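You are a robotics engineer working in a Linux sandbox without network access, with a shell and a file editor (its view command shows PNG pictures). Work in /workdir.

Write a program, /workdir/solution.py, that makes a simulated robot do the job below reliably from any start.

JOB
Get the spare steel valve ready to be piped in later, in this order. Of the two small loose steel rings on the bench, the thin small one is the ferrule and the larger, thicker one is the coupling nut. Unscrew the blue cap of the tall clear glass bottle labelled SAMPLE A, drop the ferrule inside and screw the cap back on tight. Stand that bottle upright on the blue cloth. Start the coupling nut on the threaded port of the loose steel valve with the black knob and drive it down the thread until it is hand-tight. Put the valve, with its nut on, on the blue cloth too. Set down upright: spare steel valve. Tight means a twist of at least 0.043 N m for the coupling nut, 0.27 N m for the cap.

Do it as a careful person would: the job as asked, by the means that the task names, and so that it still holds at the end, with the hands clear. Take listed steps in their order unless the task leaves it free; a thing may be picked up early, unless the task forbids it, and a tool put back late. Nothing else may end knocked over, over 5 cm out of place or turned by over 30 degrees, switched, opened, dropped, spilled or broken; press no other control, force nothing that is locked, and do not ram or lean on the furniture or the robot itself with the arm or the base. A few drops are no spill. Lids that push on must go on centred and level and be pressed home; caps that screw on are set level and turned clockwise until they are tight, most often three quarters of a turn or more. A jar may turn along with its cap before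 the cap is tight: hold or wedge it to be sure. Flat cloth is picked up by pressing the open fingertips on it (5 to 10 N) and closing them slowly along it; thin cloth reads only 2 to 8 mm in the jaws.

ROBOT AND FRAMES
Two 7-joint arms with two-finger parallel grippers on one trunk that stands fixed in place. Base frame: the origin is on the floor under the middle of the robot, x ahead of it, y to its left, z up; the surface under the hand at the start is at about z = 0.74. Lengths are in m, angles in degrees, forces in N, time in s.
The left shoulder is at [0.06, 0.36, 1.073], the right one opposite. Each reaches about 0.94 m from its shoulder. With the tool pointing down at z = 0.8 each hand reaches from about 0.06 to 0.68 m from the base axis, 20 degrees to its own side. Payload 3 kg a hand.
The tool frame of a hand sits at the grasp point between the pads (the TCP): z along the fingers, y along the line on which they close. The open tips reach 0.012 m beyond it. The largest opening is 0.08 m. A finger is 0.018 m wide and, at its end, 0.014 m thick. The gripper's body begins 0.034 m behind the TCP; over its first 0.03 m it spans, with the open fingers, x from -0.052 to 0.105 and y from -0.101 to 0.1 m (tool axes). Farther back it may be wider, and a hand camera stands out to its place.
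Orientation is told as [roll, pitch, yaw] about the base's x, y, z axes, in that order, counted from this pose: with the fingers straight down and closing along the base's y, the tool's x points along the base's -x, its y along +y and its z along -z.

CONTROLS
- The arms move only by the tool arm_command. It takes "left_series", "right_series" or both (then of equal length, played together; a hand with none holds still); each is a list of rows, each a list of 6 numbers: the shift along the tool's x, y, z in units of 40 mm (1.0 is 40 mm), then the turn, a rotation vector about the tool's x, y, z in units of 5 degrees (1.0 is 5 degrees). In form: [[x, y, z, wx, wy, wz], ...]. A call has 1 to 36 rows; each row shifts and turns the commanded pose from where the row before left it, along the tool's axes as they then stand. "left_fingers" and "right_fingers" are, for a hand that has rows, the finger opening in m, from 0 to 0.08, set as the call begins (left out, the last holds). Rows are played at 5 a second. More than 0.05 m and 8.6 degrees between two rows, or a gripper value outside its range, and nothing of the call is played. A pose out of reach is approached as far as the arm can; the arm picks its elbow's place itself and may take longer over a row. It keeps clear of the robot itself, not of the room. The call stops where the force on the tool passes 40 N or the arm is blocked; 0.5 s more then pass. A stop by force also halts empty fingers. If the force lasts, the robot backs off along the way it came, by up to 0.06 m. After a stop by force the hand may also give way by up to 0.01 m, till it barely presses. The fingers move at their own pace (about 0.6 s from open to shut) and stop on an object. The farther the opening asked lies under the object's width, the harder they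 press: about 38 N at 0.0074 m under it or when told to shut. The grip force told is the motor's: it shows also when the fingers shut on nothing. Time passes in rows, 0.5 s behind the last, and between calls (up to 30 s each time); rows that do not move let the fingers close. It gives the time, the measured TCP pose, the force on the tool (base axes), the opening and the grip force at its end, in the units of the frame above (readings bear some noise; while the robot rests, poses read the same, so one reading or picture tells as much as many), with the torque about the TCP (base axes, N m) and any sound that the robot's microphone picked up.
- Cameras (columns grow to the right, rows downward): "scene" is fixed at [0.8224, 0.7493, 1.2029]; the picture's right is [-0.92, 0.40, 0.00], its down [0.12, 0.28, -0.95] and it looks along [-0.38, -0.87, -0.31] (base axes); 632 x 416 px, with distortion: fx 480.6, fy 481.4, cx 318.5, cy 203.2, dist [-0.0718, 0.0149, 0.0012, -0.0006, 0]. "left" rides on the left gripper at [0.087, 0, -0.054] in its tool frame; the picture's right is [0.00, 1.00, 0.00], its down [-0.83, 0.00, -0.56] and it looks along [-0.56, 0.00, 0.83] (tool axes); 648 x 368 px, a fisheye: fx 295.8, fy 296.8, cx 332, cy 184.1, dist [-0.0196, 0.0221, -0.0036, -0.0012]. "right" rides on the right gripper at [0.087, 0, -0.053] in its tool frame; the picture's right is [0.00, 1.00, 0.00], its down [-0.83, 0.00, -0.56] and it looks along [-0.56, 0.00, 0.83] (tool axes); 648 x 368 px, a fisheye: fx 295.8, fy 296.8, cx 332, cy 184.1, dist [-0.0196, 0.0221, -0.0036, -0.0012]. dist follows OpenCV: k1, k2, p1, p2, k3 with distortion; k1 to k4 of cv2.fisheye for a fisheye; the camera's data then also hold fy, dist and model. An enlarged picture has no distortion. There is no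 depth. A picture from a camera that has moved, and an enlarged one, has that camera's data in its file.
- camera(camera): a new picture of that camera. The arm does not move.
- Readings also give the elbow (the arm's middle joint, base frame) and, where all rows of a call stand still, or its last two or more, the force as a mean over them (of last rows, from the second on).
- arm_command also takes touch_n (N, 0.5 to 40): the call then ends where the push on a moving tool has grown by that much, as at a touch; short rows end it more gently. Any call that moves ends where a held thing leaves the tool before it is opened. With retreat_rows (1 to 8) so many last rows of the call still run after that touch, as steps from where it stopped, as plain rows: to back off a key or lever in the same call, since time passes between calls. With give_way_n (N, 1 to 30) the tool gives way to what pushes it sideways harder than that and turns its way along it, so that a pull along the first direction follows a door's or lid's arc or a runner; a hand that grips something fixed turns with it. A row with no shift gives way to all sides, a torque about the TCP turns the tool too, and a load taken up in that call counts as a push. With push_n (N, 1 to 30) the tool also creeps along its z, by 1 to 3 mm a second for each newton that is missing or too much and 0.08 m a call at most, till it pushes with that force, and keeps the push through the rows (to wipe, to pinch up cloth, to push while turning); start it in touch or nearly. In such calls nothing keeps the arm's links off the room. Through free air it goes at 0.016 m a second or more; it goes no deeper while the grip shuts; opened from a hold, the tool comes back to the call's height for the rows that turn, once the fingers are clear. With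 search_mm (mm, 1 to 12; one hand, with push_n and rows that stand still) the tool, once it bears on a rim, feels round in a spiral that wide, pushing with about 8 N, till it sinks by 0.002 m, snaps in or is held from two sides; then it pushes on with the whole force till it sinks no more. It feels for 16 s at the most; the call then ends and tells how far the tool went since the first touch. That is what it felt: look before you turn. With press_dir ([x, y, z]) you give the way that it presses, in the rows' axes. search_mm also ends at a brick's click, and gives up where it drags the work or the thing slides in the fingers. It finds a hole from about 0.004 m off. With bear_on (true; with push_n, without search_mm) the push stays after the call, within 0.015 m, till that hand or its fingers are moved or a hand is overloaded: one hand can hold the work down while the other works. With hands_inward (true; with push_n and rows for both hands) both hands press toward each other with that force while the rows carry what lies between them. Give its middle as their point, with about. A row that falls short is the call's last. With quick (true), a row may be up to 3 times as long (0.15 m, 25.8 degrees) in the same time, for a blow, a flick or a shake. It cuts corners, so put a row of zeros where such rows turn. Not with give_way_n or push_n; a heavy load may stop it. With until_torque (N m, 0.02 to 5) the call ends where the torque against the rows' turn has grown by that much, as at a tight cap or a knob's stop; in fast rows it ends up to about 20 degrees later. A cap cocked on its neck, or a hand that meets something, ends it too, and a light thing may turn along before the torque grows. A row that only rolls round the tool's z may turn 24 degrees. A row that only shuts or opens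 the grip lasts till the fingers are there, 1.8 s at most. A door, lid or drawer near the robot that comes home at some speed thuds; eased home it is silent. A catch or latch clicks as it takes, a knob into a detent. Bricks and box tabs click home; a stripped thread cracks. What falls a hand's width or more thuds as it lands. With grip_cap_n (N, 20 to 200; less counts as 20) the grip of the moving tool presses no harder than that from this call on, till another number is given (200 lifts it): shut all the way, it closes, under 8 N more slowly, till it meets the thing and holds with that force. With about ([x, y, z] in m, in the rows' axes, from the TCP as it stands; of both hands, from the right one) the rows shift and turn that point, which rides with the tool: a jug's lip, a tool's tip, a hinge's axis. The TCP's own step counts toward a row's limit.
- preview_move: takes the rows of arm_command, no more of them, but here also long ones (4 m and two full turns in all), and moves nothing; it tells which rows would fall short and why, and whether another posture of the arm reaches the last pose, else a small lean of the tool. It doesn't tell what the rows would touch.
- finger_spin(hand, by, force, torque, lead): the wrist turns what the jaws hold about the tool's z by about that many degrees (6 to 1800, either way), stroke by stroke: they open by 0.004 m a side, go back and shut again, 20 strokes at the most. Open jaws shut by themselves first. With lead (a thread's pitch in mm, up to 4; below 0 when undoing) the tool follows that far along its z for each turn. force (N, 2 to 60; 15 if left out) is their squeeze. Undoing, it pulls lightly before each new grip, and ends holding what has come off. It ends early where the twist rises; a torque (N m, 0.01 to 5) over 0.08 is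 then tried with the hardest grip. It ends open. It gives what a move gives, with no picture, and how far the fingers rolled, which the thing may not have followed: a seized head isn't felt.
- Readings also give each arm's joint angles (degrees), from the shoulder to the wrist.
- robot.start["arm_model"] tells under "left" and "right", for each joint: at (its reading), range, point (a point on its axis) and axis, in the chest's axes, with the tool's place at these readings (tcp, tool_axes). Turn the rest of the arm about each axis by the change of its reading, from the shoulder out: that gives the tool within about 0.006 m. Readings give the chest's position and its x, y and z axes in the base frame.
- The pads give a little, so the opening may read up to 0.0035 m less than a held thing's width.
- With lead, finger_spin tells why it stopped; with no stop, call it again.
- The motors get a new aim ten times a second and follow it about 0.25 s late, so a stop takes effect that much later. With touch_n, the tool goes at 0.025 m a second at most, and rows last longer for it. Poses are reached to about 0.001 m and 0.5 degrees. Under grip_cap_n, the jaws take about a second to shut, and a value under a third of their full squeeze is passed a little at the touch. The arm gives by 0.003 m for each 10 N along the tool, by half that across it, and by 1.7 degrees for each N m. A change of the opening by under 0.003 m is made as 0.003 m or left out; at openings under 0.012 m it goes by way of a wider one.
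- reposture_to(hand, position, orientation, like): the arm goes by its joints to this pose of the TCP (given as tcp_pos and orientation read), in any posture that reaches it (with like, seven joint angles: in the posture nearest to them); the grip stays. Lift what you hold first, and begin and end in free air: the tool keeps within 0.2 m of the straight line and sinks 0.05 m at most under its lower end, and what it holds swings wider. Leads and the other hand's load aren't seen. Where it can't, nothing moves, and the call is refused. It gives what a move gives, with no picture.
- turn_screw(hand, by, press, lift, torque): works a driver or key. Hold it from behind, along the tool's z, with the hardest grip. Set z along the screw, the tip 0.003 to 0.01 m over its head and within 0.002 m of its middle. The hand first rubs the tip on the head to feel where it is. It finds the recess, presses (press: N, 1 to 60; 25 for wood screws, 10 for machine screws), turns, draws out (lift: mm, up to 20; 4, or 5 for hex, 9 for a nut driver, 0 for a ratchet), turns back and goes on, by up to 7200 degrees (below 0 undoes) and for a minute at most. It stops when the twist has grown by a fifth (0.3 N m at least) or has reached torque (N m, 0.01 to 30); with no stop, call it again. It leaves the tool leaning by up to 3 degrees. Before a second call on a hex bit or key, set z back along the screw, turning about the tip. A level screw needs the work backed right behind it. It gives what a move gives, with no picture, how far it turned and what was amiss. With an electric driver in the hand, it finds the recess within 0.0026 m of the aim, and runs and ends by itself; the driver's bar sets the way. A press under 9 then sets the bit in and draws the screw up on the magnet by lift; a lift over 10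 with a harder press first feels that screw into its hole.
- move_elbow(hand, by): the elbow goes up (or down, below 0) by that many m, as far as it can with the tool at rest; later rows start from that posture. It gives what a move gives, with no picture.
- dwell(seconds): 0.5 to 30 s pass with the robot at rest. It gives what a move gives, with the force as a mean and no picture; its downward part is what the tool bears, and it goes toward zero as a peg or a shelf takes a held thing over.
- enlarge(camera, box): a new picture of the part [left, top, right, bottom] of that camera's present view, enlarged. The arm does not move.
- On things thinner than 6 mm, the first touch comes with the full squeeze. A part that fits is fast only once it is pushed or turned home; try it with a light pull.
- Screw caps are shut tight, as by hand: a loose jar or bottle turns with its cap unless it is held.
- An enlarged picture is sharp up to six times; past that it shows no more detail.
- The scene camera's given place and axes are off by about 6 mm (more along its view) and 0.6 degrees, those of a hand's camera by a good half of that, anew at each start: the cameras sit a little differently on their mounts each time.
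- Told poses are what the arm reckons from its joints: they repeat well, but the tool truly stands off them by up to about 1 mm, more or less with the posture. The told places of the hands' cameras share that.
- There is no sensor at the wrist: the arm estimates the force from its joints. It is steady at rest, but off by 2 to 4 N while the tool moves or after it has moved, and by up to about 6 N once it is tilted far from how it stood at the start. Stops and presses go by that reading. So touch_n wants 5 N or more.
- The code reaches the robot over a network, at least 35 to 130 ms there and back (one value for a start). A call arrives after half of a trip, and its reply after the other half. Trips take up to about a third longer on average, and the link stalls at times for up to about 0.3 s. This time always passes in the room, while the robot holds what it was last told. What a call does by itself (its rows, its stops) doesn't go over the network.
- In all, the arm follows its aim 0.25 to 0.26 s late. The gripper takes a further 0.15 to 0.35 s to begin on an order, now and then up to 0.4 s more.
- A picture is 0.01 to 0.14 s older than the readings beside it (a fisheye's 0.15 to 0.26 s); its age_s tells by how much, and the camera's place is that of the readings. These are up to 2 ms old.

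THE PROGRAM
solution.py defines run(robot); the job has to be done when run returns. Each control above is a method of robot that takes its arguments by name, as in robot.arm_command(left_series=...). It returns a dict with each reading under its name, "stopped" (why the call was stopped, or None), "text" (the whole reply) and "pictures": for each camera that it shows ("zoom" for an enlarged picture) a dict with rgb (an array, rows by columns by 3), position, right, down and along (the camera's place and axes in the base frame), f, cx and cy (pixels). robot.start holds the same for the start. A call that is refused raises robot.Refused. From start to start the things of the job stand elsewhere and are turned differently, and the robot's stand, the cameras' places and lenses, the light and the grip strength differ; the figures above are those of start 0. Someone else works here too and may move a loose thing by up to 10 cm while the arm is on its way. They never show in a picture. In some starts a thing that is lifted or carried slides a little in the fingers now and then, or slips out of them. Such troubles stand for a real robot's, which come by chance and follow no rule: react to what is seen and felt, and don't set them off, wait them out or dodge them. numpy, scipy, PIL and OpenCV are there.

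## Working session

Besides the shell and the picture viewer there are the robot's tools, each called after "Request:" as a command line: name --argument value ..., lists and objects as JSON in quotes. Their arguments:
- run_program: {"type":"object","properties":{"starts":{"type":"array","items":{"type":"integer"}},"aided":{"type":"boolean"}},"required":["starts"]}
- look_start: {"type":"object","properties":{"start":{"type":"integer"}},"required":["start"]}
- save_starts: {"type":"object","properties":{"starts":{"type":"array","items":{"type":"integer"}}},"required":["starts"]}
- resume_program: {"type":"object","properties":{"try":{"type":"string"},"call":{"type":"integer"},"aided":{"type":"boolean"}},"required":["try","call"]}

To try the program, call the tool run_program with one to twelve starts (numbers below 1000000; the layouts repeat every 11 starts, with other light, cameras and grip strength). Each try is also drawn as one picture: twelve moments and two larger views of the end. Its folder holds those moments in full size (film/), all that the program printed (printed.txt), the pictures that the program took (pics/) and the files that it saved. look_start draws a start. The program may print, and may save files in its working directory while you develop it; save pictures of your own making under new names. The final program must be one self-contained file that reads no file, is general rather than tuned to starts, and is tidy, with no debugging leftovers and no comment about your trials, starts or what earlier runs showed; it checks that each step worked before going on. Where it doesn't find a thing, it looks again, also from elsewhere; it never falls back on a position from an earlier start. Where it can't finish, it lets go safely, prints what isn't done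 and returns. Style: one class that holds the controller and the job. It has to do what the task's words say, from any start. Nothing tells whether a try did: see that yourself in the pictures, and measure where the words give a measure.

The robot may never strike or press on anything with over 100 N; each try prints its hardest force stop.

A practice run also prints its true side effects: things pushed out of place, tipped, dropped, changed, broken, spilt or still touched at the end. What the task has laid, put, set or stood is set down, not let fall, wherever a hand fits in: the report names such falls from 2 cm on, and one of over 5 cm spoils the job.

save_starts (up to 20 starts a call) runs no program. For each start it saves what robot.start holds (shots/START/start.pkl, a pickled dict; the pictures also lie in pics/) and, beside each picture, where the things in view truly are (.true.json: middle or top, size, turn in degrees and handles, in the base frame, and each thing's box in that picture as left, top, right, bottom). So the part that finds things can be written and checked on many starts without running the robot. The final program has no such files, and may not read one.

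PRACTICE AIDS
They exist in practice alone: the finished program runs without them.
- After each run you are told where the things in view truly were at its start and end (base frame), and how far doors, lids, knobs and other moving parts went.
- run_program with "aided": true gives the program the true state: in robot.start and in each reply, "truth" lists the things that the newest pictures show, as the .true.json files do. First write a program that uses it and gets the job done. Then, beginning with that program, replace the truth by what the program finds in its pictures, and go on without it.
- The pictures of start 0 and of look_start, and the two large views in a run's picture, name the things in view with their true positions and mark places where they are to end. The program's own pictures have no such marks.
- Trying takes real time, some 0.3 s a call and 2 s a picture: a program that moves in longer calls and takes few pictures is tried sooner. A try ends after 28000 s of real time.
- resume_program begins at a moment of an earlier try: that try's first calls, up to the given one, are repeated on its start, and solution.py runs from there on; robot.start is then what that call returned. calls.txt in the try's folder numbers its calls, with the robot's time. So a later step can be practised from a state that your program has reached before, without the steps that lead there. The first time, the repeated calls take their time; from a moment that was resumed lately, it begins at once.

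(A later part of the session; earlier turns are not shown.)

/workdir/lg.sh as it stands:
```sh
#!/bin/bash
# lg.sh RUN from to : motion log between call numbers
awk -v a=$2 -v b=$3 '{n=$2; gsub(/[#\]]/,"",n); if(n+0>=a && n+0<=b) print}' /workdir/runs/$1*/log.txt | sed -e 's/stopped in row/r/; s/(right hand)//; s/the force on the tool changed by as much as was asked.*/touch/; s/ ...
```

```bash
cd /workdir && ./lg.sh 031_start1 120 345 210 | grep -v "   R [0-9]* *\[" | cut -c1-210 | head -130
```

```text
[214 #120]    R 3 {'fingers': 0.0} [0.4201,-0.1012,0.8772] [-0.1,-0.3,49.2] F [0.4,-1.8,2.1] Tz 0.18 w 0.0462 e0.01  
[222 #122]    R 16 {'touch_n': 7} [0.418,-0.1003,0.9102] [-0.3,-0.3,158.7] F [-2.0,-1.8,1.9] Tz 0.19 w 0.0462 e0.00  
[222 #122] DUMP open_bottle
[222 #122] STEP park_cap 308
[222 #122] PLACE cap [ 0.432 -0.232] 109 0.9
[234 #126] INHAND carry cap pic 23 (array([-0.1, 0.3, 5.4]),'tilt',0) 0.0462
[238 #127]    R 19 {'touch_n': 5} [0.4313,-0.2325,0.7578] [-0.2,-0.2,109.0] F [-1.6,-1.9,0.0] Tz -0.01 w 0.0462 e0.01 STOP r 16 : touch
[239 #128]    R 3 {'fingers': 0.075} [0.4316,-0.2324,0.7578] [-0.2,-0.1,109.0] F [-0.6,-1.4,0.4] Tz -0.02 w 0.0753 e0.01  
[241 #129] DUMP park_cap
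[241 #129] STEP drop_ferrule 335
[244 #131]    R 11 {'fingers': 0.08} [0.4199,-0.1002,0.9442] [-0.1,0.0,104.2] F [-2.5,0.0,0.9] Tz 0.13 w 0.0801 e0.01  
[245 #133] SIGHT bottle pic 24 [0.79] [ 0.4194 -0.1009] moved [ 0.1 -0.1] true ([0.421,-0.102,0.808],0)
[251 #139] GRASP ferrule (array([ 0.782,-0.158, 0.754]),'turn',90,'lean',0,'short',0.0,'crowd',0.0)
[256 #140]    R 21 {'fingers': 0.08} [0.7825,-0.1578,0.8225] [0.1,-0.2,105.4] F [-1.0,-0.2,1.2] Tz 0.1 w 0.0801 e0.04  
[257 #142] SIGHT ferrule pic 26 [0.62,0.22] [ 0.7815 -0.1582] moved [-0.1 -0. ] true ([0.783,-0.159,0.744],0)
[261 #143]    R 7 {'touch_n': 8,'fingers': 0.052} [0.7818,-0.1581,0.7596] [0.0,0.1,105.7] F [-1.3,-2.4,0.7] Tz 0.13 w 0.0521 e0.04  
[263 #144]    R 8 {'touch_n': 5} [0.7821,-0.158,0.753] [0.0,0.0,105.7] F [-1.9,-1.2,1.4] Tz 0.06 w 0.0521 e0.04 STOP r 6 : touch
[266 #147]    R 3 {'fingers': 0.0} [0.7821,-0.1578,0.7548] [0.0,0.0,105.7] F [-1.0,-2.6,0.9] Tz 0.08 w 0.023 e0.04  
[267 #149] INHAND pick ferrule pic 27 (array([ 1.1, 0.4,10.8]),'tilt',0) 0.023
[278 #152]    R 3 {'fingers': 0.036} [0.4583,-0.138,0.9115] [0.1,0.0,104.1] F [-1.8,-1.7,1.4] Tz 0.02 w 0.0358 e0.00  heard: thud
[278 #152] FAULT ('drop_ferrule','ferrule',0.06) [ 0.458 -0.138  0.912]
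[281 #155] FELL ([0.459,-0.139,0.744],0)
[281 #155] TROUBLE drop_ferrule RuntimeError('injected slip')
[285 #157]    R 3 {'fingers': 0.051} [0.4583,-0.138,0.9115] [0.1,0.0,104.1] F [-1.6,-1.7,1.5] Tz 0.02 w 0.051 e0.00  
[286 #158] STEP drop_ferrule 401
[288 #160]    R 5 {'fingers': 0.08} [0.419,-0.1007,0.9445] [0.1,0.1,104.1] F [-1.2,-0.3,0.9] Tz 0.05 w 0.0798 e0.03  
[289 #162] SIGHT bottle pic 29 [0.79] [ 0.4194 -0.1007] moved [0.1 0.1] true ([0.421,-0.102,0.808],0)
[295 #166] FLOOR 0
[295 #167] GRASP ferrule None
[298 #170]    R 11 {'fingers': 0.08} [0.4581,-0.1377,0.9904] [-0.2,29.9,48.9] F [-1.0,-1.1,1.1] Tz 0.14 w 0.0798 e0.03  
[304 #175]    R 18 {'fingers': 0.08} [0.4584,-0.1374,0.9901] [0.2,30.0,129.2] F [-1.1,-2.2,2.4] Tz 0.21 w 0.0798 e0.03  
[310 #180]    R 18 {'fingers': 0.08} [0.4589,-0.1374,0.9901] [0.1,29.9,-150.7] F [-1.9,-0.9,0.3] Tz 0.11 w 0.0798 e0.01  
[311 #182] CAND ferrule [[0.457,-0.139,0.74],[0.443,-0.047,0.74],[0.601,0.032,0.74]] 0.5
[311 #183] GRASP ferrule None
[311 #184] GRASP ferrule None
[311 #186] GRASP ferrule (array([0.601,0.032,0.754]),'turn',15,'lean',20,'short',0.0,'crowd',0.31)
[320 #187]    R 34 {'fingers': 0.08} [0.6196,0.0539,0.8688] [-0.4,16.9,51.1] F [-2.4,-3.8,7.4] Tz 0.13 w 0.0798 e0.00 STOP r 34 : the force on the tool passed its limit at 71 N (the readings are from after th s
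[326 #189]    L 3 {'fingers': 0.08} [0.4195,-0.0964,0.7975] [-0.1,87.9,104.0] F [-2.6,-1.4,-3.5] Tz 0.24 w 0.0801 e0.05  stops so far: 1,the hardest at 71 N
[328 #190]    L 9  [0.4031,-0.033,0.7971] [-0.3,87.9,103.9] F [-1.9,-1.9,-4.1] Tz 0.33 w 0.0801 e0.05  stops so far: 1,the hardest at 71 N
[331 #191]    L 9  [0.3964,-0.0033,1.0001] [0.4,80.2,104.1] F [-2.3,-2.6,-5.0] Tz 0.25 w 0.0801 e0.05  stops so far: 1,the hardest at 71 N
[336 #192]    L 25  [0.3483,0.449,1.1515] [0.2,0.0,0.0] F [-1.2,-0.7,-0.4] Tz -0.06 w 0.0801 e0.05  stops so far: 1,the hardest at 71 N
[336 #193] GRASP bottle (array([ 0.419,-0.101, 0.874]),'turn',90,'lean',0,'short',0.0,'crowd',0.0)
[339 #194]    R 11 {'fingers': 0.08} [0.4194,-0.1007,0.9445] [-0.3,0.0,125.9] F [-1.1,-2.3,2.1] Tz 0.01 w 0.0798 e0.00  stops so far: 1,the hardest at 71 N
[340 #196] SIGHT bottle pic 34 [0.78] [ 0.4194 -0.1008] moved [-0.1 -0. ] true ([0.421,-0.101,0.808],0)
[344 #197]    R 8 {'touch_n': 8,'fingers': 0.065} [0.4193,-0.1003,0.8798] [0.2,0.2,125.9] F [-1.0,-1.3,1.5] Tz 0.12 w 0.065 e0.00  stops so far: 1,the hardest at 71 N
[347 #199]    R 3 {'fingers': 0.0} [0.4189,-0.1008,0.8738] [0.1,-0.2,125.7] F [-0.9,-0.8,1.7] Tz 0.15 w 0.0364 e0.00  stops so far: 1,the hardest at 71 N
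[348 #201] INHAND pick bottle pic 35 (array([ 1.8,-0.3,65.8]),'tilt',0) 0.0364
[348 #201] PLACE bottle [ 0.42  -0.328] 125 1.0
[361 #206] INHAND carry bottle pic 36 (array([ 1.3,-0.7,65.1]),'tilt',1) 0.0364
[365 #207]    R 19 {'touch_n': 5} [0.4209,-0.3285,0.8738] [-0.2,0.0,124.9] F [-1.3,-1.3,-0.3] Tz 0.02 w 0.0361 e0.02 STOP r 17 : touch
[366 #208]    R 3 {'fingers': 0.065} [0.4209,-0.3285,0.8738] [-0.2,0.1,124.9] F [-1.3,-1.4,1.8] Tz 0.02 w 0.0652 e0.02  stops so far: 1,the hardest at 71 N
[368 #210] GRASP ferrule (array([ 0.458,-0.138, 0.754]),'turn',90,'lean',0,'short',0.0,'crowd',0.0)
[372 #211]    R 12 {'fingers': 0.08} [0.4576,-0.1369,0.8241] [0.2,-0.1,119.5] F [-0.1,-1.5,0.3] Tz 0.06 w 0.0801 e0.00  stops so far: 1,the hardest at 71 N
[373 #213] SIGHT ferrule pic 37 [0.73,0.23] [ 0.4569 -0.1383] moved [-1.4 -0.3] true ([0.459,-0.139,0.744],0)
[376 #214]    R 8 {'touch_n': 8,'fingers': 0.052} [0.4569,-0.1381,0.7591] [0.2,-0.1,119.1] F [-1.6,-1.7,1.7] Tz 0.18 w 0.0521 e0.00  stops so far: 1,the hardest at 71 N
[378 #215]    R 8 {'touch_n': 5} [0.4574,-0.1376,0.7521] [-0.2,-0.2,119.1] F [-0.9,-0.1,1.6] Tz 0.21 w 0.0521 e0.00 STOP r 6 : touch
[382 #219]    R 3 {'fingers': 0.0} [0.4566,-0.1381,0.7538] [0.3,-0.1,119.1] F [-0.6,-0.3,2.4] Tz 0.12 w 0.0235 e0.00  stops so far: 1,the hardest at 71 N
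[384 #221] INHAND pick ferrule pic 38 (array([ 2.4,-0.4, 9.8]),'tilt',0) 0.0235
[384 #221] PLACE ferrule [ 0.492 -0.196] 201 1.0
[387 #223] TROUBLE drop_ferrule RuntimeError('the right hand was held up (r 1 : the held thing left the tool; 
[390 #225]    R 3 {'fingers': 0.05} [0.4596,-0.1395,0.7669] [0.0,0.1,121.8] F [-1.0,-1.3,0.7] Tz 0.0 w 0.0501 e0.00  stops so far: 1,the hardest at 71 N
[392 #226] STEP drop_ferrule 550
[392 #227] GRASP bottle (array([ 0.421,-0.328, 0.874]),'turn',90,'lean',0,'short',0.0,'crowd',0.0)
[395 #228]    R 12 {'fingers': 0.08} [0.4212,-0.3288,0.9441] [0.1,-0.2,95.0] F [-0.6,-1.1,2.7] Tz 0.19 w 0.0801 e0.02  stops so far: 1,the hardest at 71 N
[396 #230] SIGHT bottle pic 39 [0.61] [ 0.4219 -0.3286] moved [ 1.  -0.1] true ([0.423,-0.329,0.808],0)
[399 #232] WORK bottle [ 0.34 -0.14] L0 [ 0.389 -0.09 ] heading -75 crowd 0.0
[399 #233] GRASP bottle (array([ 0.422,-0.329, 0.874]),'turn',45,'lean',0,'short',0.0,'crowd',0.0)
[402 #234]    R 9 {'fingers': 0.08} [0.423,-0.3293,0.9436] [0.0,0.4,50.1] F [-0.5,-2.5,2.1] Tz 0.17 w 0.0801 e0.00  stops so far: 1,the hardest at 71 N
[403 #236] SIGHT bottle pic 40 [0.41] [ 0.4224 -0.3279] moved [0.4 0.7] true ([0.423,-0.329,0.808],0)
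[406 #237]    R 7 {'touch_n': 8,'fingers': 0.065} [0.4222,-0.3282,0.8802] [0.0,-0.1,49.6] F [-0.6,-2.5,1.6] Tz 0.19 w 0.065 e0.00  stops so far: 1,the hardest at 71 N
[409 #239]    R 3 {'fingers': 0.0} [0.4226,-0.3276,0.8734] [0.1,-0.1,50.2] F [-0.8,-2.7,2.0] Tz 0.05 w 0.037 e0.00  stops so far: 1,the hardest at 71 N
[410 #241] INHAND pick bottle pic 41 (array([ 1.6,-0.5,65.4]),'tilt',0) 0.037
[421 #245] INHAND carry bottle pic 42 (array([ 1.5,-0.8,64.7]),'tilt',1) 0.037
[424 #246]    R 18 {'touch_n': 5} [0.3403,-0.1404,0.8736] [-0.1,0.1,50.1] F [-1.9,-0.6,-2.2] Tz 0.16 w 0.037 e0.02 STOP r 15 : touch
[426 #247]    R 3 {'fingers': 0.065} [0.3404,-0.1404,0.8736] [-0.1,0.1,50.1] F [-1.8,-0.6,0.5] Tz 0.14 w 0.065 e0.02  stops so far: 1,the hardest at 71 N
[430 #249]    R 8 {'fingers': 0.08} [0.3403,-0.1406,0.9437] [0.2,-0.1,105.7] F [-0.9,-0.8,1.4] Tz 0.19 w 0.0801 e0.01  stops so far: 1,the hardest at 71 N
[431 #251] SIGHT bottle pic 43 [0.65] [ 0.3393 -0.1423] moved [-1.  -1.9] true ([0.34,-0.143,0.808],0)
[437 #252]    L 25 {'fingers': 0.08} [0.3121,-0.0453,0.9998] [-0.5,79.8,104.8] F [-1.9,0.0,-2.7] Tz 0.17 w 0.0801 e0.01  stops so far: 1,the hardest at 71 N
[446 #253]    L 14 {'touch_n': 10} [0.3205,-0.0756,0.7969] [-5.9,88.3,99.3] F [-2.5,-1.4,-3.1] Tz 0.3 w 0.0801 e0.01  stops so far: 1,the hardest at 71 N
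[447 #254]    R 1 {'fingers': 0.08} [0.3389,-0.1423,0.9438] [0.2,-0.1,105.4] F [-0.4,-1.5,2.4] Tz 0.06 w 0.0801 e0.01  stops so far: 1,the hardest at 71 N
[448 #256] SIGHT bottle pic 44 [0.4] [ 0.3388 -0.1418] moved [-0.4  0.5] true ([0.34,-0.143,0.808],0)
[452 #257]    L 15 {'touch_n': 8} [0.3372,-0.1376,0.7978] [3.7,87.8,108.9] F [-1.6,-0.6,-3.0] Tz 0.13 w 0.0801 e0.01  stops so far: 1,the hardest at 71 N
[454 #258]    L 3 {'fingers': 0.0} [0.337,-0.1376,0.7976] [7.6,87.9,112.8] F [-1.5,-0.6,-3.3] Tz 0.14 w 0.0689 e0.01  stops so far: 1,the hardest at 71 N
[454 #259]    R 1 {'fingers': 0.08} [0.3387,-0.1423,0.9438] [-0.5,0.0,105.4] F [-0.8,-1.8,1.0] Tz 0.08 w 0.0801 e0.01  stops so far: 1,the hardest at 71 N
[456 #261] SIGHT bottle pic 45 [0.79] [ 0.3371 -0.1426] moved [-1.7 -0.8] true ([0.338,-0.143,0.808],0)
[457 #263]    R 1 {'fingers': 0.08} [0.3368,-0.1427,0.9441] [0.2,-0.2,104.9] F [-0.2,-2.2,2.4] Tz 0.02 w 0.0801 e0.01  stops so far: 1,the hardest at 71 N
[458 #265] SIGHT bottle pic 46 [0.8] [ 0.3372 -0.1426] moved [ 0. -0.] true ([0.338,-0.143,0.808],0)
[464 #271] GRASP ferrule (array([ 0.46 ,-0.14 , 0.754]),'turn',-30,'lean',40,'short',0.0,'crowd',0.12)
[467 #272]    R 12 {'fingers': 0.08} [0.5054,-0.14,0.8073] [0.0,40.2,-0.8] F [-1.0,-0.4,0.8] Tz 0.03 w 0.0801 e0.01  stops so far: 1,the hardest at 71 N
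[468 #274] SIGHT ferrule pic 48 [0.76,0.2] [ 0.4576 -0.1396] moved [-2.1 -0.1] true ([0.457,-0.14,0.744],0)
[472 #275]    R 8 {'touch_n': 8,'fingers': 0.052} [0.4575,-0.1395,0.7594] [0.0,40.1,-1.3] F [-0.9,-2.2,-0.6] Tz 0.05 w 0.0521 e0.01  stops so far: 1,the hardest at 71 N
[474 #276]    R 8 {'touch_n': 5} [0.4575,-0.1394,0.755] [0.0,40.1,-1.3] F [-1.3,-1.7,0.7] Tz 0.07 w 0.0521 e0.01 STOP r 4 : touch
[476 #278]    R 3 {'fingers': 0.0} [0.4574,-0.1391,0.756] [0.0,40.1,-0.8] F [0.0,-1.2,0.3] Tz 0.1 w 0.0232 e0.01  stops so far: 1,the hardest at 71 N
[477 #280] INHAND pick ferrule pic 49 (array([-7.4, 0.1, 9.4]),'tilt',0) 0.0232
[477 #280] PLACE ferrule [ 0.396 -0.304] 189 0.4
[487 #282] TROUBLE drop_ferrule RuntimeError('the right hand was held up (r 36 : the held thing left the tool; 
[491 #284]    R 3 {'fingers': 0.05} [0.5364,-0.2524,0.7933] [-0.5,40.1,84.0] F [-1.0,-2.5,1.0] Tz 0.06 w 0.0496 e0.02  stops so far: 1,the hardest at 71 N
[492 #285] STEP drop_ferrule 667
[496 #287]    R 15 {'fingers': 0.08} [0.3371,-0.1426,0.944] [-0.1,0.0,105.4] F [-0.4,-1.3,1.3] Tz 0.09 w 0.0795 e0.01  stops so far: 1,the hardest at 71 N
[497 #289] SIGHT bottle pic 50 [0.77] [ 0.3369 -0.1425] moved [-0.3  0.1] true ([0.338,-0.143,0.808],0)
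[503 #293] FLOOR 0
[503 #295] GRASP ferrule (array([ 0.536,-0.252, 0.754]),'turn',-75,'lean',0,'short',0.0,'crowd',0.0)
[508 #296]    R 20 {'fingers': 0.08} [0.5368,-0.2526,0.8229] [-0.1,0.2,-62.1] F [-2.0,-2.1,2.0] Tz 0.22 w 0.0795 e0.01  stops so far: 1,the hardest at 71 N
[509 #298] SIGHT ferrule pic 52 [0.71,0.22] [ 0.5358 -0.2471] moved [-0.5  5.3] true ([0.536,-0.247,0.744],0)
[513 #299]    R 7 {'touch_n': 8,'fingers': 0.052} [0.5361,-0.2472,0.7595] [0.0,-0.3,-62.6] F [-1.2,-1.2,0.3] Tz 0.15 w 0.0515 e0.01  stops so far: 1,the hardest at 71 N
[514 #300]    R 8 {'touch_n': 5} [0.5364,-0.2469,0.752] [0.1,0.1,-62.3] F [0.4,-1.6,1.0] Tz 0.19 w 0.0515 e0.01 STOP r 6 : touch
[517 #302]    R 3 {'fingers': 0.0} [0.5357,-0.2474,0.7538] [0.1,0.1,-62.3] F [1.0,-2.1,1.6] Tz 0.17 w 0.0 e0.01  stops so far: 1,the hardest at 71 N
[517 #302] TROUBLE drop_ferrule RuntimeError('the jaws missed the ferrule')
[521 #304]    R 3 {'fingers': 0.05} [0.5357,-0.2474,0.7538] [0.1,0.1,-62.3] F [1.0,-2.0,1.6] Tz 0.16 w 0.0498 e0.01  stops so far: 1,the hardest at 71 N
[522 #305] STEP drop_ferrule 702
[529 #307]    R 30 {'fingers': 0.08} [0.3372,-0.1419,0.9442] [-0.2,0.1,105.2] F [-1.1,-1.4,1.3] Tz 0.17 w 0.0798 e0.00  stops so far: 1,the hardest at 71 N
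[530 #309] SIGHT bottle pic 53 [0.76] [ 0.3372 -0.1426] moved [ 0.3 -0. ] true ([0.338,-0.143,0.808],0)
[536 #313] FLOOR 564
[536 #313] DUMP drop_ferrule
[536 #313] STEP close_bottle 718
[536 #315] GRASP cap (array([ 0.431,-0.232, 0.758]),'turn',90,'lean',0,'short',0.0,'crowd',0.08)
[542 #316]    R 23 {'fingers': 0.08} [0.4317,-0.2326,0.8284] [0.1,0.1,109.1] F [-1.0,-1.9,1.2] Tz 0.15 w 0.0798 e0.01  stops so far: 1,the hardest at 71 N
[543 #318] SIGHT cap pic 55 [0.88] [ 0.4301 -0.2312] moved [-1.2  1.3] true ([0.432,-0.232,0.753],0)
[546 #319]    R 8 {'touch_n': 8,'fingers': 0.075} [0.4297,-0.2304,0.7632] [0.2,0.1,109.1] F [-1.9,-2.1,2.0] Tz 0.21 w 0.0748 e0.01  stops so far: 1,the hardest at 71 N
[550 #321]    R 3 {'fingers': 0.0} [0.4302,-0.2316,0.7585] [-0.3,-0.2,108.6] F [-1.8,-2.7,1.9] Tz 0.23 w 0.0462 e0.01  stops so far: 1,the hardest at 71 N
[551 #323] INHAND pick cap pic 56 (array([ 1.6,-0.3, 5.5]),'tilt',0) 0.0462
[560 #327] INHAND carry cap pic 57 (array([ 0.9,-0.3, 5.8]),'tilt',0) 0.0462
[561 #328]    R 3 {'touch_n': 8} [0.337,-0.1431,0.9003] [0.1,-0.2,105.2] F [-2.3,-3.3,1.0] Tz 0.16 w 0.0462 e0.00  stops so far: 1,the hardest at 71 N
[564 #329]    R 13 {'touch_n': 5} [0.3379,-0.1421,0.8789] [-0.2,0.2,105.2] F [0.0,-0.9,2.8] Tz 0.15 w 0.0462 e0.00 STOP r 13 : touch
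[566 #330]    R 3 {'fingers': 0.06} [0.3373,-0.1429,0.8788] [-0.2,0.2,105.2] F [-0.7,-2.0,2.2] Tz 0.14 w 0.0602 e0.00  stops so far: 1,the hardest at 71 N
[570 #332]    R 3 {'fingers': 0.0} [0.3372,-0.143,0.8787] [0.1,-0.2,159.9] F [-1.4,-2.5,2.2] Tz 0.05 w 0.0462 e0.01  stops so far: 1,the hardest at 71 N
[576 #333]    R 22 {'push_n': 5,'until_torque': 0.45} [0.338,-0.1428,0.8776] [-0.2,-0.2,49.8] F [4.9,-0.6,4.1] Tz 0.24 w 0.0462 e0.01  stops so far: 1,the hardest at 71 N
[578 #334]    R 3 {'fingers': 0.06} [0.3384,-0.1428,0.8776] [-0.1,-0.1,49.8] F [0.5,-1.9,2.1] Tz 0.21 w 0.0602 e0.01  stops so far: 1,the hardest at 71 N
[584 #337]    R 3 {'fingers': 0.0} [0.3367,-0.1428,0.8773] [-0.1,0.1,160.3] F [-1.7,-1.8,1.6] Tz 0.11 w 0.0468 e0.01  stops so far: 1,the hardest at 71 N
[589 #338]    R 22 {'push_n': 5,'until_torque': 0.45} [0.3385,-0.1421,0.8759] [-0.1,0.0,50.2] F [3.5,0.0,1.7] Tz 0.18 w 0.0468 e0.01  stops so far: 1,the hardest at 71 N
```

```bash
cd /workdir && awk '{n=$2; gsub(/[#\]]/,"",n); if(n+0>=490 && n+0<=545) print}' runs/031_start6*/log.txt | grep -v "   R " | cut -c1-330
```

```text
[783 #492] SIGHT valve pic 85 [0.66] [ 0.4087 -0.3994] moved [-1.   0.7] true ([0.407, -0.398, 0.79], 0)
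[790 #497] INHAND pick valve pic 86 (array([ 2.9,  0.3, 48.2]), 'tilt', 0) 0.0252
[799 #501] INHAND carry valve pic 87 (array([ 2. ,  1.3, 48.9]), 'tilt', 0) 0.0252
[806 #505] GRASP valve (array([ 0.42 , -0.44 ,  0.838]), 'turn', 90, 'lean', 0, 'short', 0.0, 'crowd', 0.0)
[809 #508] SIGHT valve pic 88 [0.8] [ 0.4202 -0.4396] moved [ 0.3 -0. ] true ([0.418, -0.441, 0.79], 0)
[814 #511] KNOB pic 89 -21 True 0 -23
[818 #514] SIGHT valve pic 90 [0.69] [ 0.42   -0.4392] moved [-0.3  0.5] true ([0.418, -0.441, 0.79], 0)
[824 #515]    L 23 {'fingers': 0.05} [0.4183, -0.3441, 1.0028] [-7.8, 78.5, 82.3] F [2.2, -3.0, -1.0] Tz -0.51 w 0.0499 q [58, 34, 3, 94, 127, 38, 37] e0.00  left hand out of reach, approached as far as the arm can: row 23 (row 23: the arm would meet the other arm; short by 0.015 m and 2.0 degrees)
[824 #516]    L 1 {'fingers': 0.05} [0.4183, -0.3439, 1.003] [-8.4, 78.5, 81.7] F [2.4, -3.5, -0.1] Tz -0.55 w 0.0499 q [58, 34, 3, 94, 127, 38, 36] e0.00  left hand out of reach, approached as far as the arm can: row 1 (row 1: the arm would meet the other arm; short by 0.015 m and 2.0 degrees)
[825 #517]    L 1 {'fingers': 0.05} [0.4183, -0.3439, 1.003] [-8.5, 78.5, 81.7] F [2.5, -3.5, 0.0] Tz -0.56 w 0.0499 q [58, 34, 3, 94, 127, 38, 36] e0.00  left hand out of reach, approached as far as the arm can: row 1 (row 1: the arm would meet the other arm; short by 0.016 m and 2.0 degrees)
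[825 #517] TROUBLE hold_valve RuntimeError('the left hand fell short')
[830 #521]    L 3 {'fingers': 0.05} [0.4183, -0.3438, 1.003] [-8.5, 78.5, 81.7] F [4.1, -3.7, 0.0] Tz -0.71 w 0.0499 q [58, 34, 3, 94, 127, 38, 36] e0.01  
[836 #522]    L 25  [0.4196, -0.3889, 0.8162] [175.1, 86.2, -94.9] F [2.7, -2.7, -2.3] Tz -0.49 w 0.0499 q [56, 66, 4, 75, 141, 60, 21] e0.01  
[838 #523]    L 8  [0.4186, -0.3593, 0.9997] [-1.5, 80.1, 89.0] F [3.2, -4.7, -1.6] Tz -0.51 w 0.0499 q [57, 37, 3, 91, 129, 38, 37] e0.01  
[844 #524]    L 23  [0.3522, 0.4501, 1.1509] [-0.3, 0.2, 0.0] F [2.0, -1.2, -0.8] Tz -0.13 w 0.0499 q [16, -52, -24, 147, -19, 83, 3] e0.01  
[844 #524] STEP hold_valve 1414
[844 #525] GRASP valve (array([ 0.42 , -0.439,  0.838]), 'turn', 90, 'lean', 0, 'short', 0.0, 'crowd', 0.0)
[847 #528] SIGHT valve pic 91 [0.83] [ 0.4204 -0.4395] moved [ 0.5 -0.3] true ([0.418, -0.441, 0.79], 0)
[850 #530] WORK valve [ 0.42 -0.44] L0 [ 0.411 -0.253] heading -90 crowd 0.0
[850 #531] GRASP valve (array([ 0.42 , -0.44 ,  0.838]), 'turn', 90, 'lean', 0, 'short', 0.0, 'crowd', 0.0)
[853 #534] SIGHT valve pic 92 [0.8] [ 0.4205 -0.4395] moved [0. 0.] true ([0.418, -0.441, 0.79], 0)
[858 #537] KNOB pic 93 -23 True 0 -23
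[862 #540] SIGHT valve pic 94 [0.68] [ 0.42   -0.4394] moved [-0.5  0.1] true ([0.418, -0.441, 0.79], 0)
[868 #541]    L 23 {'fingers': 0.05} [0.4172, -0.336, 1.002] [-11.1, 77.3, 78.8] F [5.0, -0.9, -1.1] Tz -0.77 w 0.0499 q [59, 33, 1, 96, 126, 38, 37] e0.01  left hand out of reach, approached as far as the arm can: row 23 (row 23: the arm would meet the other arm; short by 0.024 m and 3.0 degrees)
[868 #542]    L 1 {'fingers': 0.05} [0.4173, -0.3359, 1.0022] [-11.5, 77.4, 78.4] F [4.9, -0.7, -0.3] Tz -0.78 w 0.0499 q [59, 33, 1, 96, 126, 38, 37] e0.01  left hand out of reach, approached as far as the arm can: row 1 (row 1: the arm would meet the other arm; short by 0.024 m and 4.0 degrees)
[869 #543]    L 1 {'fingers': 0.05} [0.4173, -0.3359, 1.0022] [-11.5, 77.4, 78.4] F [4.9, -0.7, -0.4] Tz -0.77 w 0.0499 q [59, 33, 1, 96, 126, 38, 37] e0.01  left hand out of reach, approached as far as the arm can: row 1 (row 1: the arm would meet the other arm; short by 0.024 m and 3.0 degrees)
[869 #543] TROUBLE hold_valve RuntimeError('the left hand fell short')
```

```bash
cd /workdir && cat st.py; python st.py 031_start1 floor 4 300; cp v/s.png v/s1.png; python st.py 031_start1 ferrule 5 300; cp v/s.png v/s2.png; cat x1.py
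```

```text
import sys,pickle,glob
from util import *
# st.py run tagprefix cols size : stored close views
out=[]
for d in sorted(glob.glob('runs/'+sys.argv[1]+'*')):
    for tag,p,v in pickle.load(open(d+'/store.pkl','rb')):
        if tag.startswith(sys.argv[2]): out.append(cv2.resize(v.rgb,(int(sys.argv[4]),)*2,interpolation=cv2.INTER_AREA))
out=out[int(sys.argv[5]):] if len(sys.argv)>5 else out
sheet(out,int(sys.argv[3]),'v/s.png',1)


def run(robot):
    d = resumed(robot, '028_start39', 'fit_nut')
    part = d.nut
    def tr():
        d.T = {}
        d.close_view(d.pose()[0], .06)
        return {k: (t.get('turn'), t['centre']) for k, t in d.T.items() if 'valve' in k or 'nut' in k}
    pos = d.valve.spot + 0.102 * UP
    d.go((pos, d.orient(d.side_hold.heading + 180 + 35)), step=0.01, touch_n=8, opening=0.06)
    d.regrip(part, pos, d.side_hold.heading + 180 + 35)
    d.log(tr(), d.state['right_gripper_force'], d.state['left_gripper_force'])
    for i in range(14):
        d.twist(3, pace=1.5)
        r = d.call('dwell', seconds=0.5)
        d.log('T', round(d.yaw(), 1), r['right_torque'], r['left_torque'], r['right_grip_width'], tr() if i % 3 == 1 else '')
    d.grip(0.06)
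    d.log(tr())
```

View /workdir/v/s1.png

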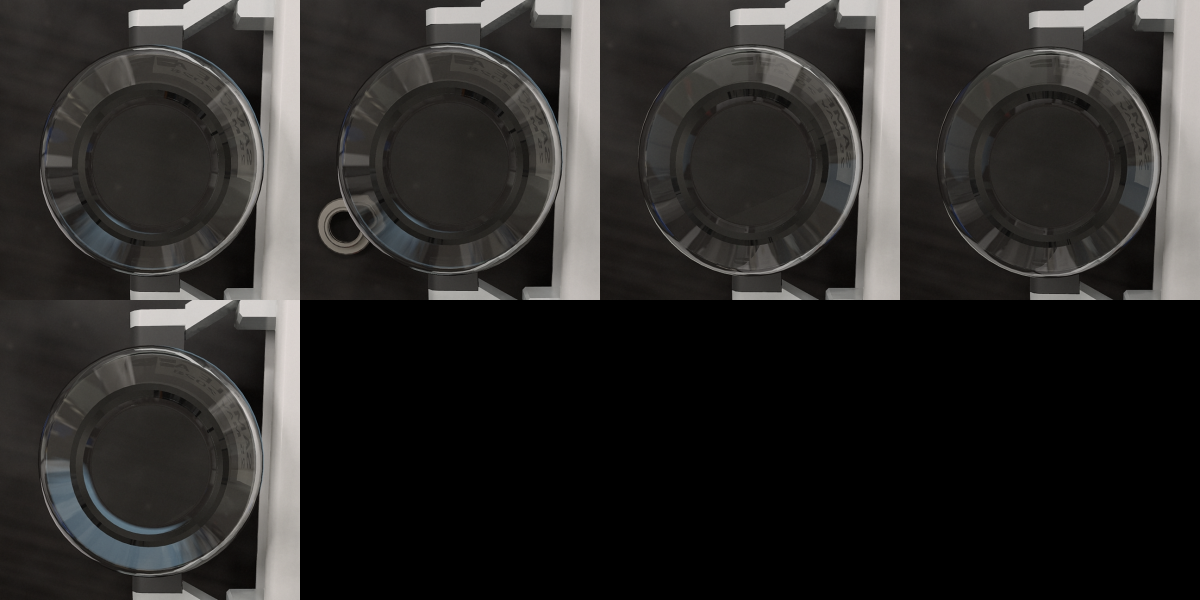

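View /workdir/v/s2.png

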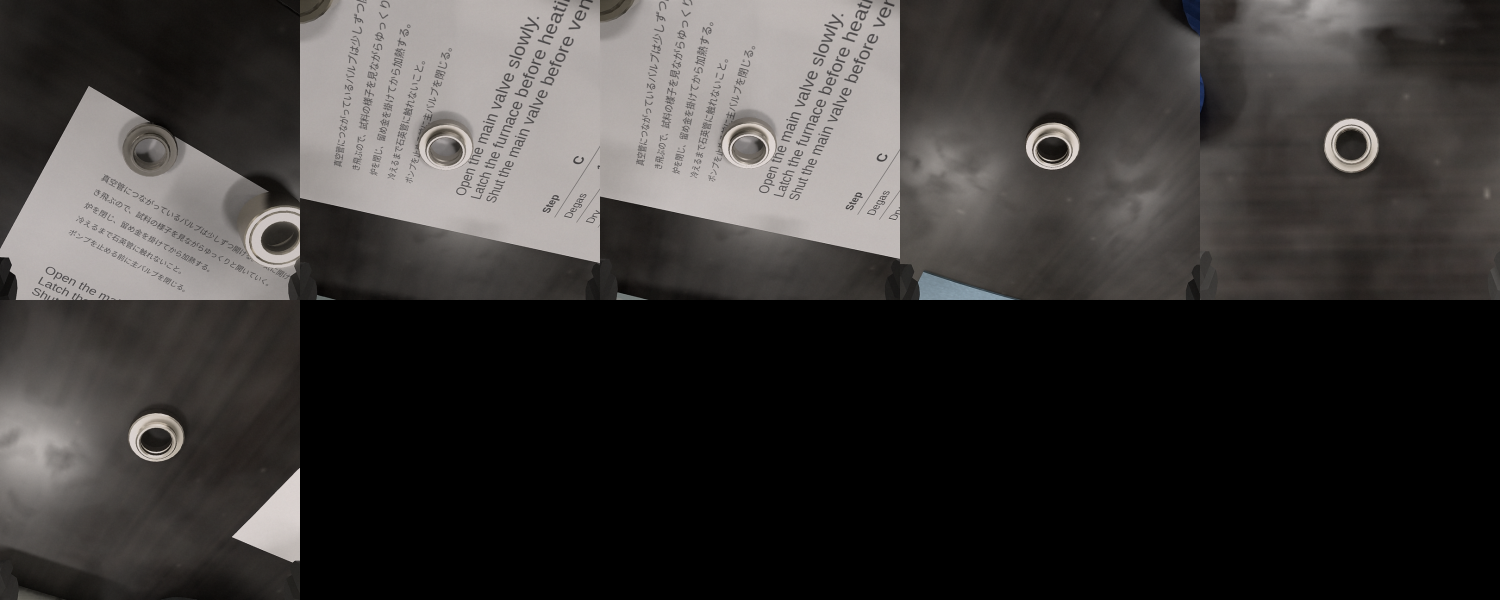

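```bash
cd /workdir && for f in runs/0[23]*/log.txt; do awk -v f=$(basename $(dirname $f)) '/GRASP ferrule/{g=$0} /touch_n.: 5}/{t=$0} /INHAND pick ferrule/{split(t,a,"[][]"); match(g,/lean., [0-9]+/); l=substr(g,RSTART+7,RLENGTH-7); match($0,/array\(.*\]\)/); ih=substr($0,RSTART+6,RLENGTH-7); printf "%s lean %s at %s ih %s w %s\n", f, l, a[4], ih, $NF} /TROUBLE (drop|fetch)_ferrule/{print f, "   ", substr($0,1,130)}' $f; done | awk '{print}' | cut -c1-150 | tail -120
```

```text
024_start12 lean 14 at 0.8526, -0.1439, 0.7546 ih [-1.5,  0.8, 12.1] w 0.0228
024_start12 lean 0 at 0.7824, -0.1463, 0.7531 ih [ 2.1, -0.3, 10.2] w 0.0237
024_start13     [209 #110] TROUBLE drop_ferrule RuntimeError('the right hand fell short')
024_start13     [219 #117] TROUBLE drop_ferrule RuntimeError('the right hand fell short')
024_start13     [227 #124] TROUBLE drop_ferrule RuntimeError('the right hand fell short')
024_start13     [235 #131] TROUBLE drop_ferrule RuntimeError('the right hand fell short')
024_start14 lean 0 at 0.6754, -0.3797, 0.7534 ih [ 0.3,  0.3, 10.4] w 0.023
024_start20 lean 0 at 0.7083, -0.3313, 0.753 ih [-0.9,  0.1, 10.5] w 0.0236
024_start21 lean 0 at 0.81, -0.1543, 0.7537 ih [-0.3, -0.4, 10.9] w 0.0227
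026_start22 lean 0 at 0.7836, -0.2042, 0.7545 ih [-0.1, -0.5, 11.7] w 0.0235
026_start23 lean 14 at 0.851, -0.1441, 0.7552 ih [-0.6,  0.6, 12.4] w 0.0227
026_start23 lean 0 at 0.7825, -0.1599, 0.7533 ih [-0.2,  0.4, 10.5] w 0.0235
026_start24 lean 0 at 0.727, -0.1511, 0.7527 ih [-2.3, -0.6,  9.8] w 0.023
026_start25 lean 0 at 0.6774, -0.3788, 0.7533 ih [-0. , -0.4, 10.4] w 0.0229
026_start26 lean 0 at 0.7899, -0.1194, 0.7532 ih [ 0.8,  0.3, 11.2] w 0.0236
026_start27 lean 0 at 0.6805, -0.1277, 0.7532 ih [ 1.4,  0.4, 10.5] w 0.0234
026_start28 lean 0 at 0.7306, -0.2957, 0.7533 ih [-1.7,  0.2, 10.5] w 0.0237
026_start29 lean 0 at 0.7234, -0.1299, 0.7533 ih [ 1. , -0.2, 10.5] w 0.0234
026_start30 lean 0 at 0.7863, -0.1479, 0.7536 ih [ 1. ,  0.3, 10.9] w 0.0233
026_start31 lean 0 at 0.7088, -0.3338, 0.7531 ih [ 2.6, -0. , 10.1] w 0.0236
026_start31     [260 #132] TROUBLE drop_ferrule RuntimeError('the right hand was held up (stopped in row 19 (right hand): the held thing left the 
026_start31 lean 0 at 0.6383, -0.2726, 0.7526 ih [ 0.8, -0.1, 10. ] w 0.0236
026_start32 lean 0 at 0.8106, -0.1575, 0.7534 ih [-3.3,  0.2, 10.3] w 0.0227
028_start30 lean 0 at 0.7853, -0.1469, 0.7535 ih [ 2.3,  0.1, 10.9] w 0.0233
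028_start31 lean 0 at 0.7085, -0.3352, 0.7543 ih [ 3. ,  0. , 11.4] w 0.0236
028_start33 lean 0 at 0.7844, -0.205, 0.7532 ih [ 1.5, -0.6, 10.4] w 0.0234
028_start34 lean 14 at 0.852, -0.145, 0.7551 ih [-0.7, -0.2, 12.3] w 0.0228
028_start34 lean 0 at 0.7816, -0.1592, 0.7533 ih [ 0.8,  0.2, 10.2] w 0.0231
028_start35 lean 0 at 0.726, -0.1466, 0.7532 ih [ 2.6, -0.2, 10.7] w 0.0227
028_start36 lean 0 at 0.6771, -0.3821, 0.7533 ih [ 4.3, -0.1, 10.2] w 0.0231
028_start37 lean 0 at 0.7903, -0.119, 0.7535 ih [ 1.9,  0.3, 11.1] w 0.0238
028_start38 lean 0 at 0.6803, -0.129, 0.7534 ih [ 0.3,  0.3, 10.2] w 0.0235
028_start39 lean 0 at 0.7308, -0.2933, 0.7535 ih [ 1.3,  0. , 10.8] w 0.0236
028_start40 lean 0 at 0.7241, -0.1287, 0.7531 ih [ 1.6, -0.5, 11.2] w 0.0234
030_start0 lean 0 at 0.7828, -0.2065, 0.7536 ih [ 3.1, -0.3, 10.6] w 0.0233
030_start1 lean 14 at 0.8507, -0.1459, 0.7547 ih [ 3.1, -0.1, 13. ] w 0.0227
030_start1 lean 0 at 0.7841, -0.1578, 0.7529 ih [ 1.2, -0.5,  9.8] w 0.023
030_start1     [278 #153] TROUBLE drop_ferrule RuntimeError('injected slip')
030_start1     [427 #257] TROUBLE drop_ferrule RuntimeError('the jaws missed the ferrule')
030_start1 lean 47 at 0.4536, -0.0595, 0.7549 ih [-6.6, -0.6, 10.2] w 0.023
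030_start1     [618 #433] TROUBLE drop_ferrule RuntimeError('no place to look from is in reach')
030_start1     [634 #503] TROUBLE drop_ferrule RuntimeError('no place to look from is in reach')
030_start1     [650 #573] TROUBLE drop_ferrule RuntimeError('no place to look from is in reach')
030_start10 lean 0 at 0.8104, -0.157, 0.7531 ih [-2.1,  0.1, 10.6] w 0.0227
030_start2 lean 0 at 0.7263, -0.1473, 0.7531 ih [ 0.5, -0.5, 11. ] w 0.0229
030_start3 lean 0 at 0.6779, -0.382, 0.7534 ih [ 2.6, -0.1, 10.5] w 0.0228
030_start3     [253 #129] TROUBLE drop_ferrule RuntimeError('the right hand was held up (stopped in row 20 (right hand): the held thing left the 
030_start3 lean 0 at 0.5663, -0.2975, 0.7531 ih [ 0.8, -0.5, 10.2] w 0.0236
030_start4 lean 0 at 0.7891, -0.119, 0.7529 ih [ 1.8, -1. , 10. ] w 0.0236
030_start5 lean 0 at 0.6814, -0.1273, 0.7533 ih [ 1.3, -0.3, 10.3] w 0.0234
030_start6 lean 0 at 0.7325, -0.2922, 0.7532 ih [ 1.4,  0.2, 10.7] w 0.0237
030_start6     [278 #154] TROUBLE drop_ferrule RuntimeError('injected slip')
030_start6     [384 #232] TROUBLE drop_ferrule RuntimeError('the left hand fell short')
030_start6     [713 #446] TROUBLE drop_ferrule RuntimeError('the ferrule is not to be found within reach')
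030_start6     [1045 #656] TROUBLE drop_ferrule RuntimeError('the ferrule is not to be found within reach')
030_start6     [1374 #863] TROUBLE drop_ferrule RuntimeError('the ferrule is not to be found within reach')
030_start7 lean 0 at 0.725, -0.1297, 0.7531 ih [ 1.1,  0.4, 10.4] w 0.0235
030_start8     [280 #186] TROUBLE drop_ferrule RuntimeError('no place to look from is in reach')
030_start8     [298 #225] TROUBLE drop_ferrule RuntimeError('no place to look from is in reach')
030_start8     [315 #264] TROUBLE drop_ferrule RuntimeError('no place to look from is in reach')
030_start9 lean 0 at 0.7078, -0.3329, 0.7538 ih [ 0.8, -0.8, 10.6] w 0.0236
031_start1 lean 14 at 0.8514, -0.145, 0.7545 ih [-0.1,  0.3, 12.5] w 0.0227
031_start1 lean 0 at 0.7821, -0.158, 0.753 ih [ 1.1,  0.4, 10.8] w 0.023
031_start1     [281 #155] TROUBLE drop_ferrule RuntimeError('injected slip')
031_start1 lean 0 at 0.4574, -0.1376, 0.7521 ih [ 2.4, -0.4,  9.8] w 0.0235
031_start1     [387 #223] TROUBLE drop_ferrule RuntimeError('the right hand was held up (stopped in row 1 (right hand): the held thing left the t
031_start1 lean 40 at 0.4575, -0.1394, 0.755 ih [-7.4,  0.1,  9.4] w 0.0232
031_start1     [487 #282] TROUBLE drop_ferrule RuntimeError('the right hand was held up (stopped in row 36 (right hand): the held thing left the 
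031_start1     [517 #302] TROUBLE drop_ferrule RuntimeError('the jaws missed the ferrule')
031_start2 lean 0 at 0.7253, -0.1472, 0.7532 ih [ 1. , -0.7, 10.6] w 0.0229
031_start4 lean 0 at 0.7898, -0.121, 0.7527 ih [-0.2, -0.8,  9.8] w 0.0236
031_start6 lean 0 at 0.7321, -0.2933, 0.7532 ih [ 0.9,  0.5, 10.2] w 0.0237
031_start6     [291 #160] TROUBLE drop_ferrule RuntimeError('injected slip')
031_start6     [400 #263] TROUBLE drop_ferrule RuntimeError('the jaws missed the bottle')
031_start6 lean 14 at 0.5309, -0.2871, 0.7541 ih [-1. ,  0. , 11.3] w 0.0229
031_start6 lean 0 at 0.6628, -0.2914, 0.7534 ih [ 1.3, -0.5, 11.2] w 0.0234
031_start8 lean 0 at 0.7857, -0.148, 0.7536 ih [ 0.9,  0.3, 10.6] w 0.0234
```

```bash
cd /workdir && python st.py 031_start1 hand_ferrule 4 400; ./lg.sh 031_start1 214 224 200; ./lg.sh 031_start1 299 303 200
```

```text
[376 #214]    R 8 {'touch_n': 8,'fingers': 0.052} [0.4569,-0.1381,0.7591] [0.2,-0.1,119.1] F [-1.6,-1.7,1.7] Tz 0.18 w 0.0521 e0.00  stops so far: 1,the hardest at 71 N
[378 #215]    R 8 {'touch_n': 5} [0.4574,-0.1376,0.7521] [-0.2,-0.2,119.1] F [-0.9,-0.1,1.6] Tz 0.21 w 0.0521 e0.00 STOP r 6 : touch
[379 #216]    R 1  [0.4559,-0.1392,0.7533] [0.3,-0.1,119.0] F [-1.6,-2.0,0.7] Tz 0.16 w 0.0521 e0.00  stops so far: 1,the hardest at 71 N
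[380 #217]    R 1  [0.458,-0.1379,0.7537] [-0.4,0.2,119.0] F [0.1,-2.3,1.2] Tz 0.09 w 0.0521 e0.00  stops so far: 1,the hardest at 71 N
[381 #218]    R 1  [0.4564,-0.138,0.7538] [0.3,0.0,119.1] F [-0.7,-0.4,2.5] Tz 0.12 w 0.0521 e0.00  stops so far: 1,the hardest at 71 N
[382 #219]    R 3 {'fingers': 0.0} [0.4566,-0.1381,0.7538] [0.3,-0.1,119.1] F [-0.6,-0.3,2.4] Tz 0.12 w 0.0235 e0.00  stops so far: 1,the hardest at 71 N
[384 #221] INHAND pick ferrule pic 38 (array([ 2.4,-0.4, 9.8]),'tilt',0) 0.0235
[384 #221] PLACE ferrule [ 0.492 -0.196] 201 1.0
[386 #222]    R 3  [0.4563,-0.1384,0.7668] [-0.4,0.2,119.0] F [-1.3,-2.0,0.1] Tz 0.11 w 0.0235 e0.00  stops so far: 1,the hardest at 71 N
[387 #223]    R 19  [0.4596,-0.1395,0.7668] [0.1,0.0,121.9] F [-1.3,-1.1,1.6] Tz 0.0 w 0.0 e0.00 STOP r 1 : the held thing left the tool; 
[387 #223] TROUBLE drop_ferrule RuntimeError('the right hand was held up (r 1 : the held thing left the tool; 
[513 #299]    R 7 {'touch_n': 8,'fingers': 0.052} [0.5361,-0.2472,0.7595] [0.0,-0.3,-62.6] F [-1.2,-1.2,0.3] Tz 0.15 w 0.0515 e0.01  stops so far: 1,the hardest at 71 N
[514 #300]    R 8 {'touch_n': 5} [0.5364,-0.2469,0.752] [0.1,0.1,-62.3] F [0.4,-1.6,1.0] Tz 0.19 w 0.0515 e0.01 STOP r 6 : touch
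[516 #301]    R 1  [0.5356,-0.2477,0.7537] [0.1,0.1,-62.3] F [1.1,-2.0,1.6] Tz 0.16 w 0.0515 e0.01  stops so far: 1,the hardest at 71 N
[517 #302]    R 3 {'fingers': 0.0} [0.5357,-0.2474,0.7538] [0.1,0.1,-62.3] F [1.0,-2.1,1.6] Tz 0.17 w 0.0 e0.01  stops so far: 1,the hardest at 71 N
[517 #302] TROUBLE drop_ferrule RuntimeError('the jaws missed the ferrule')
```

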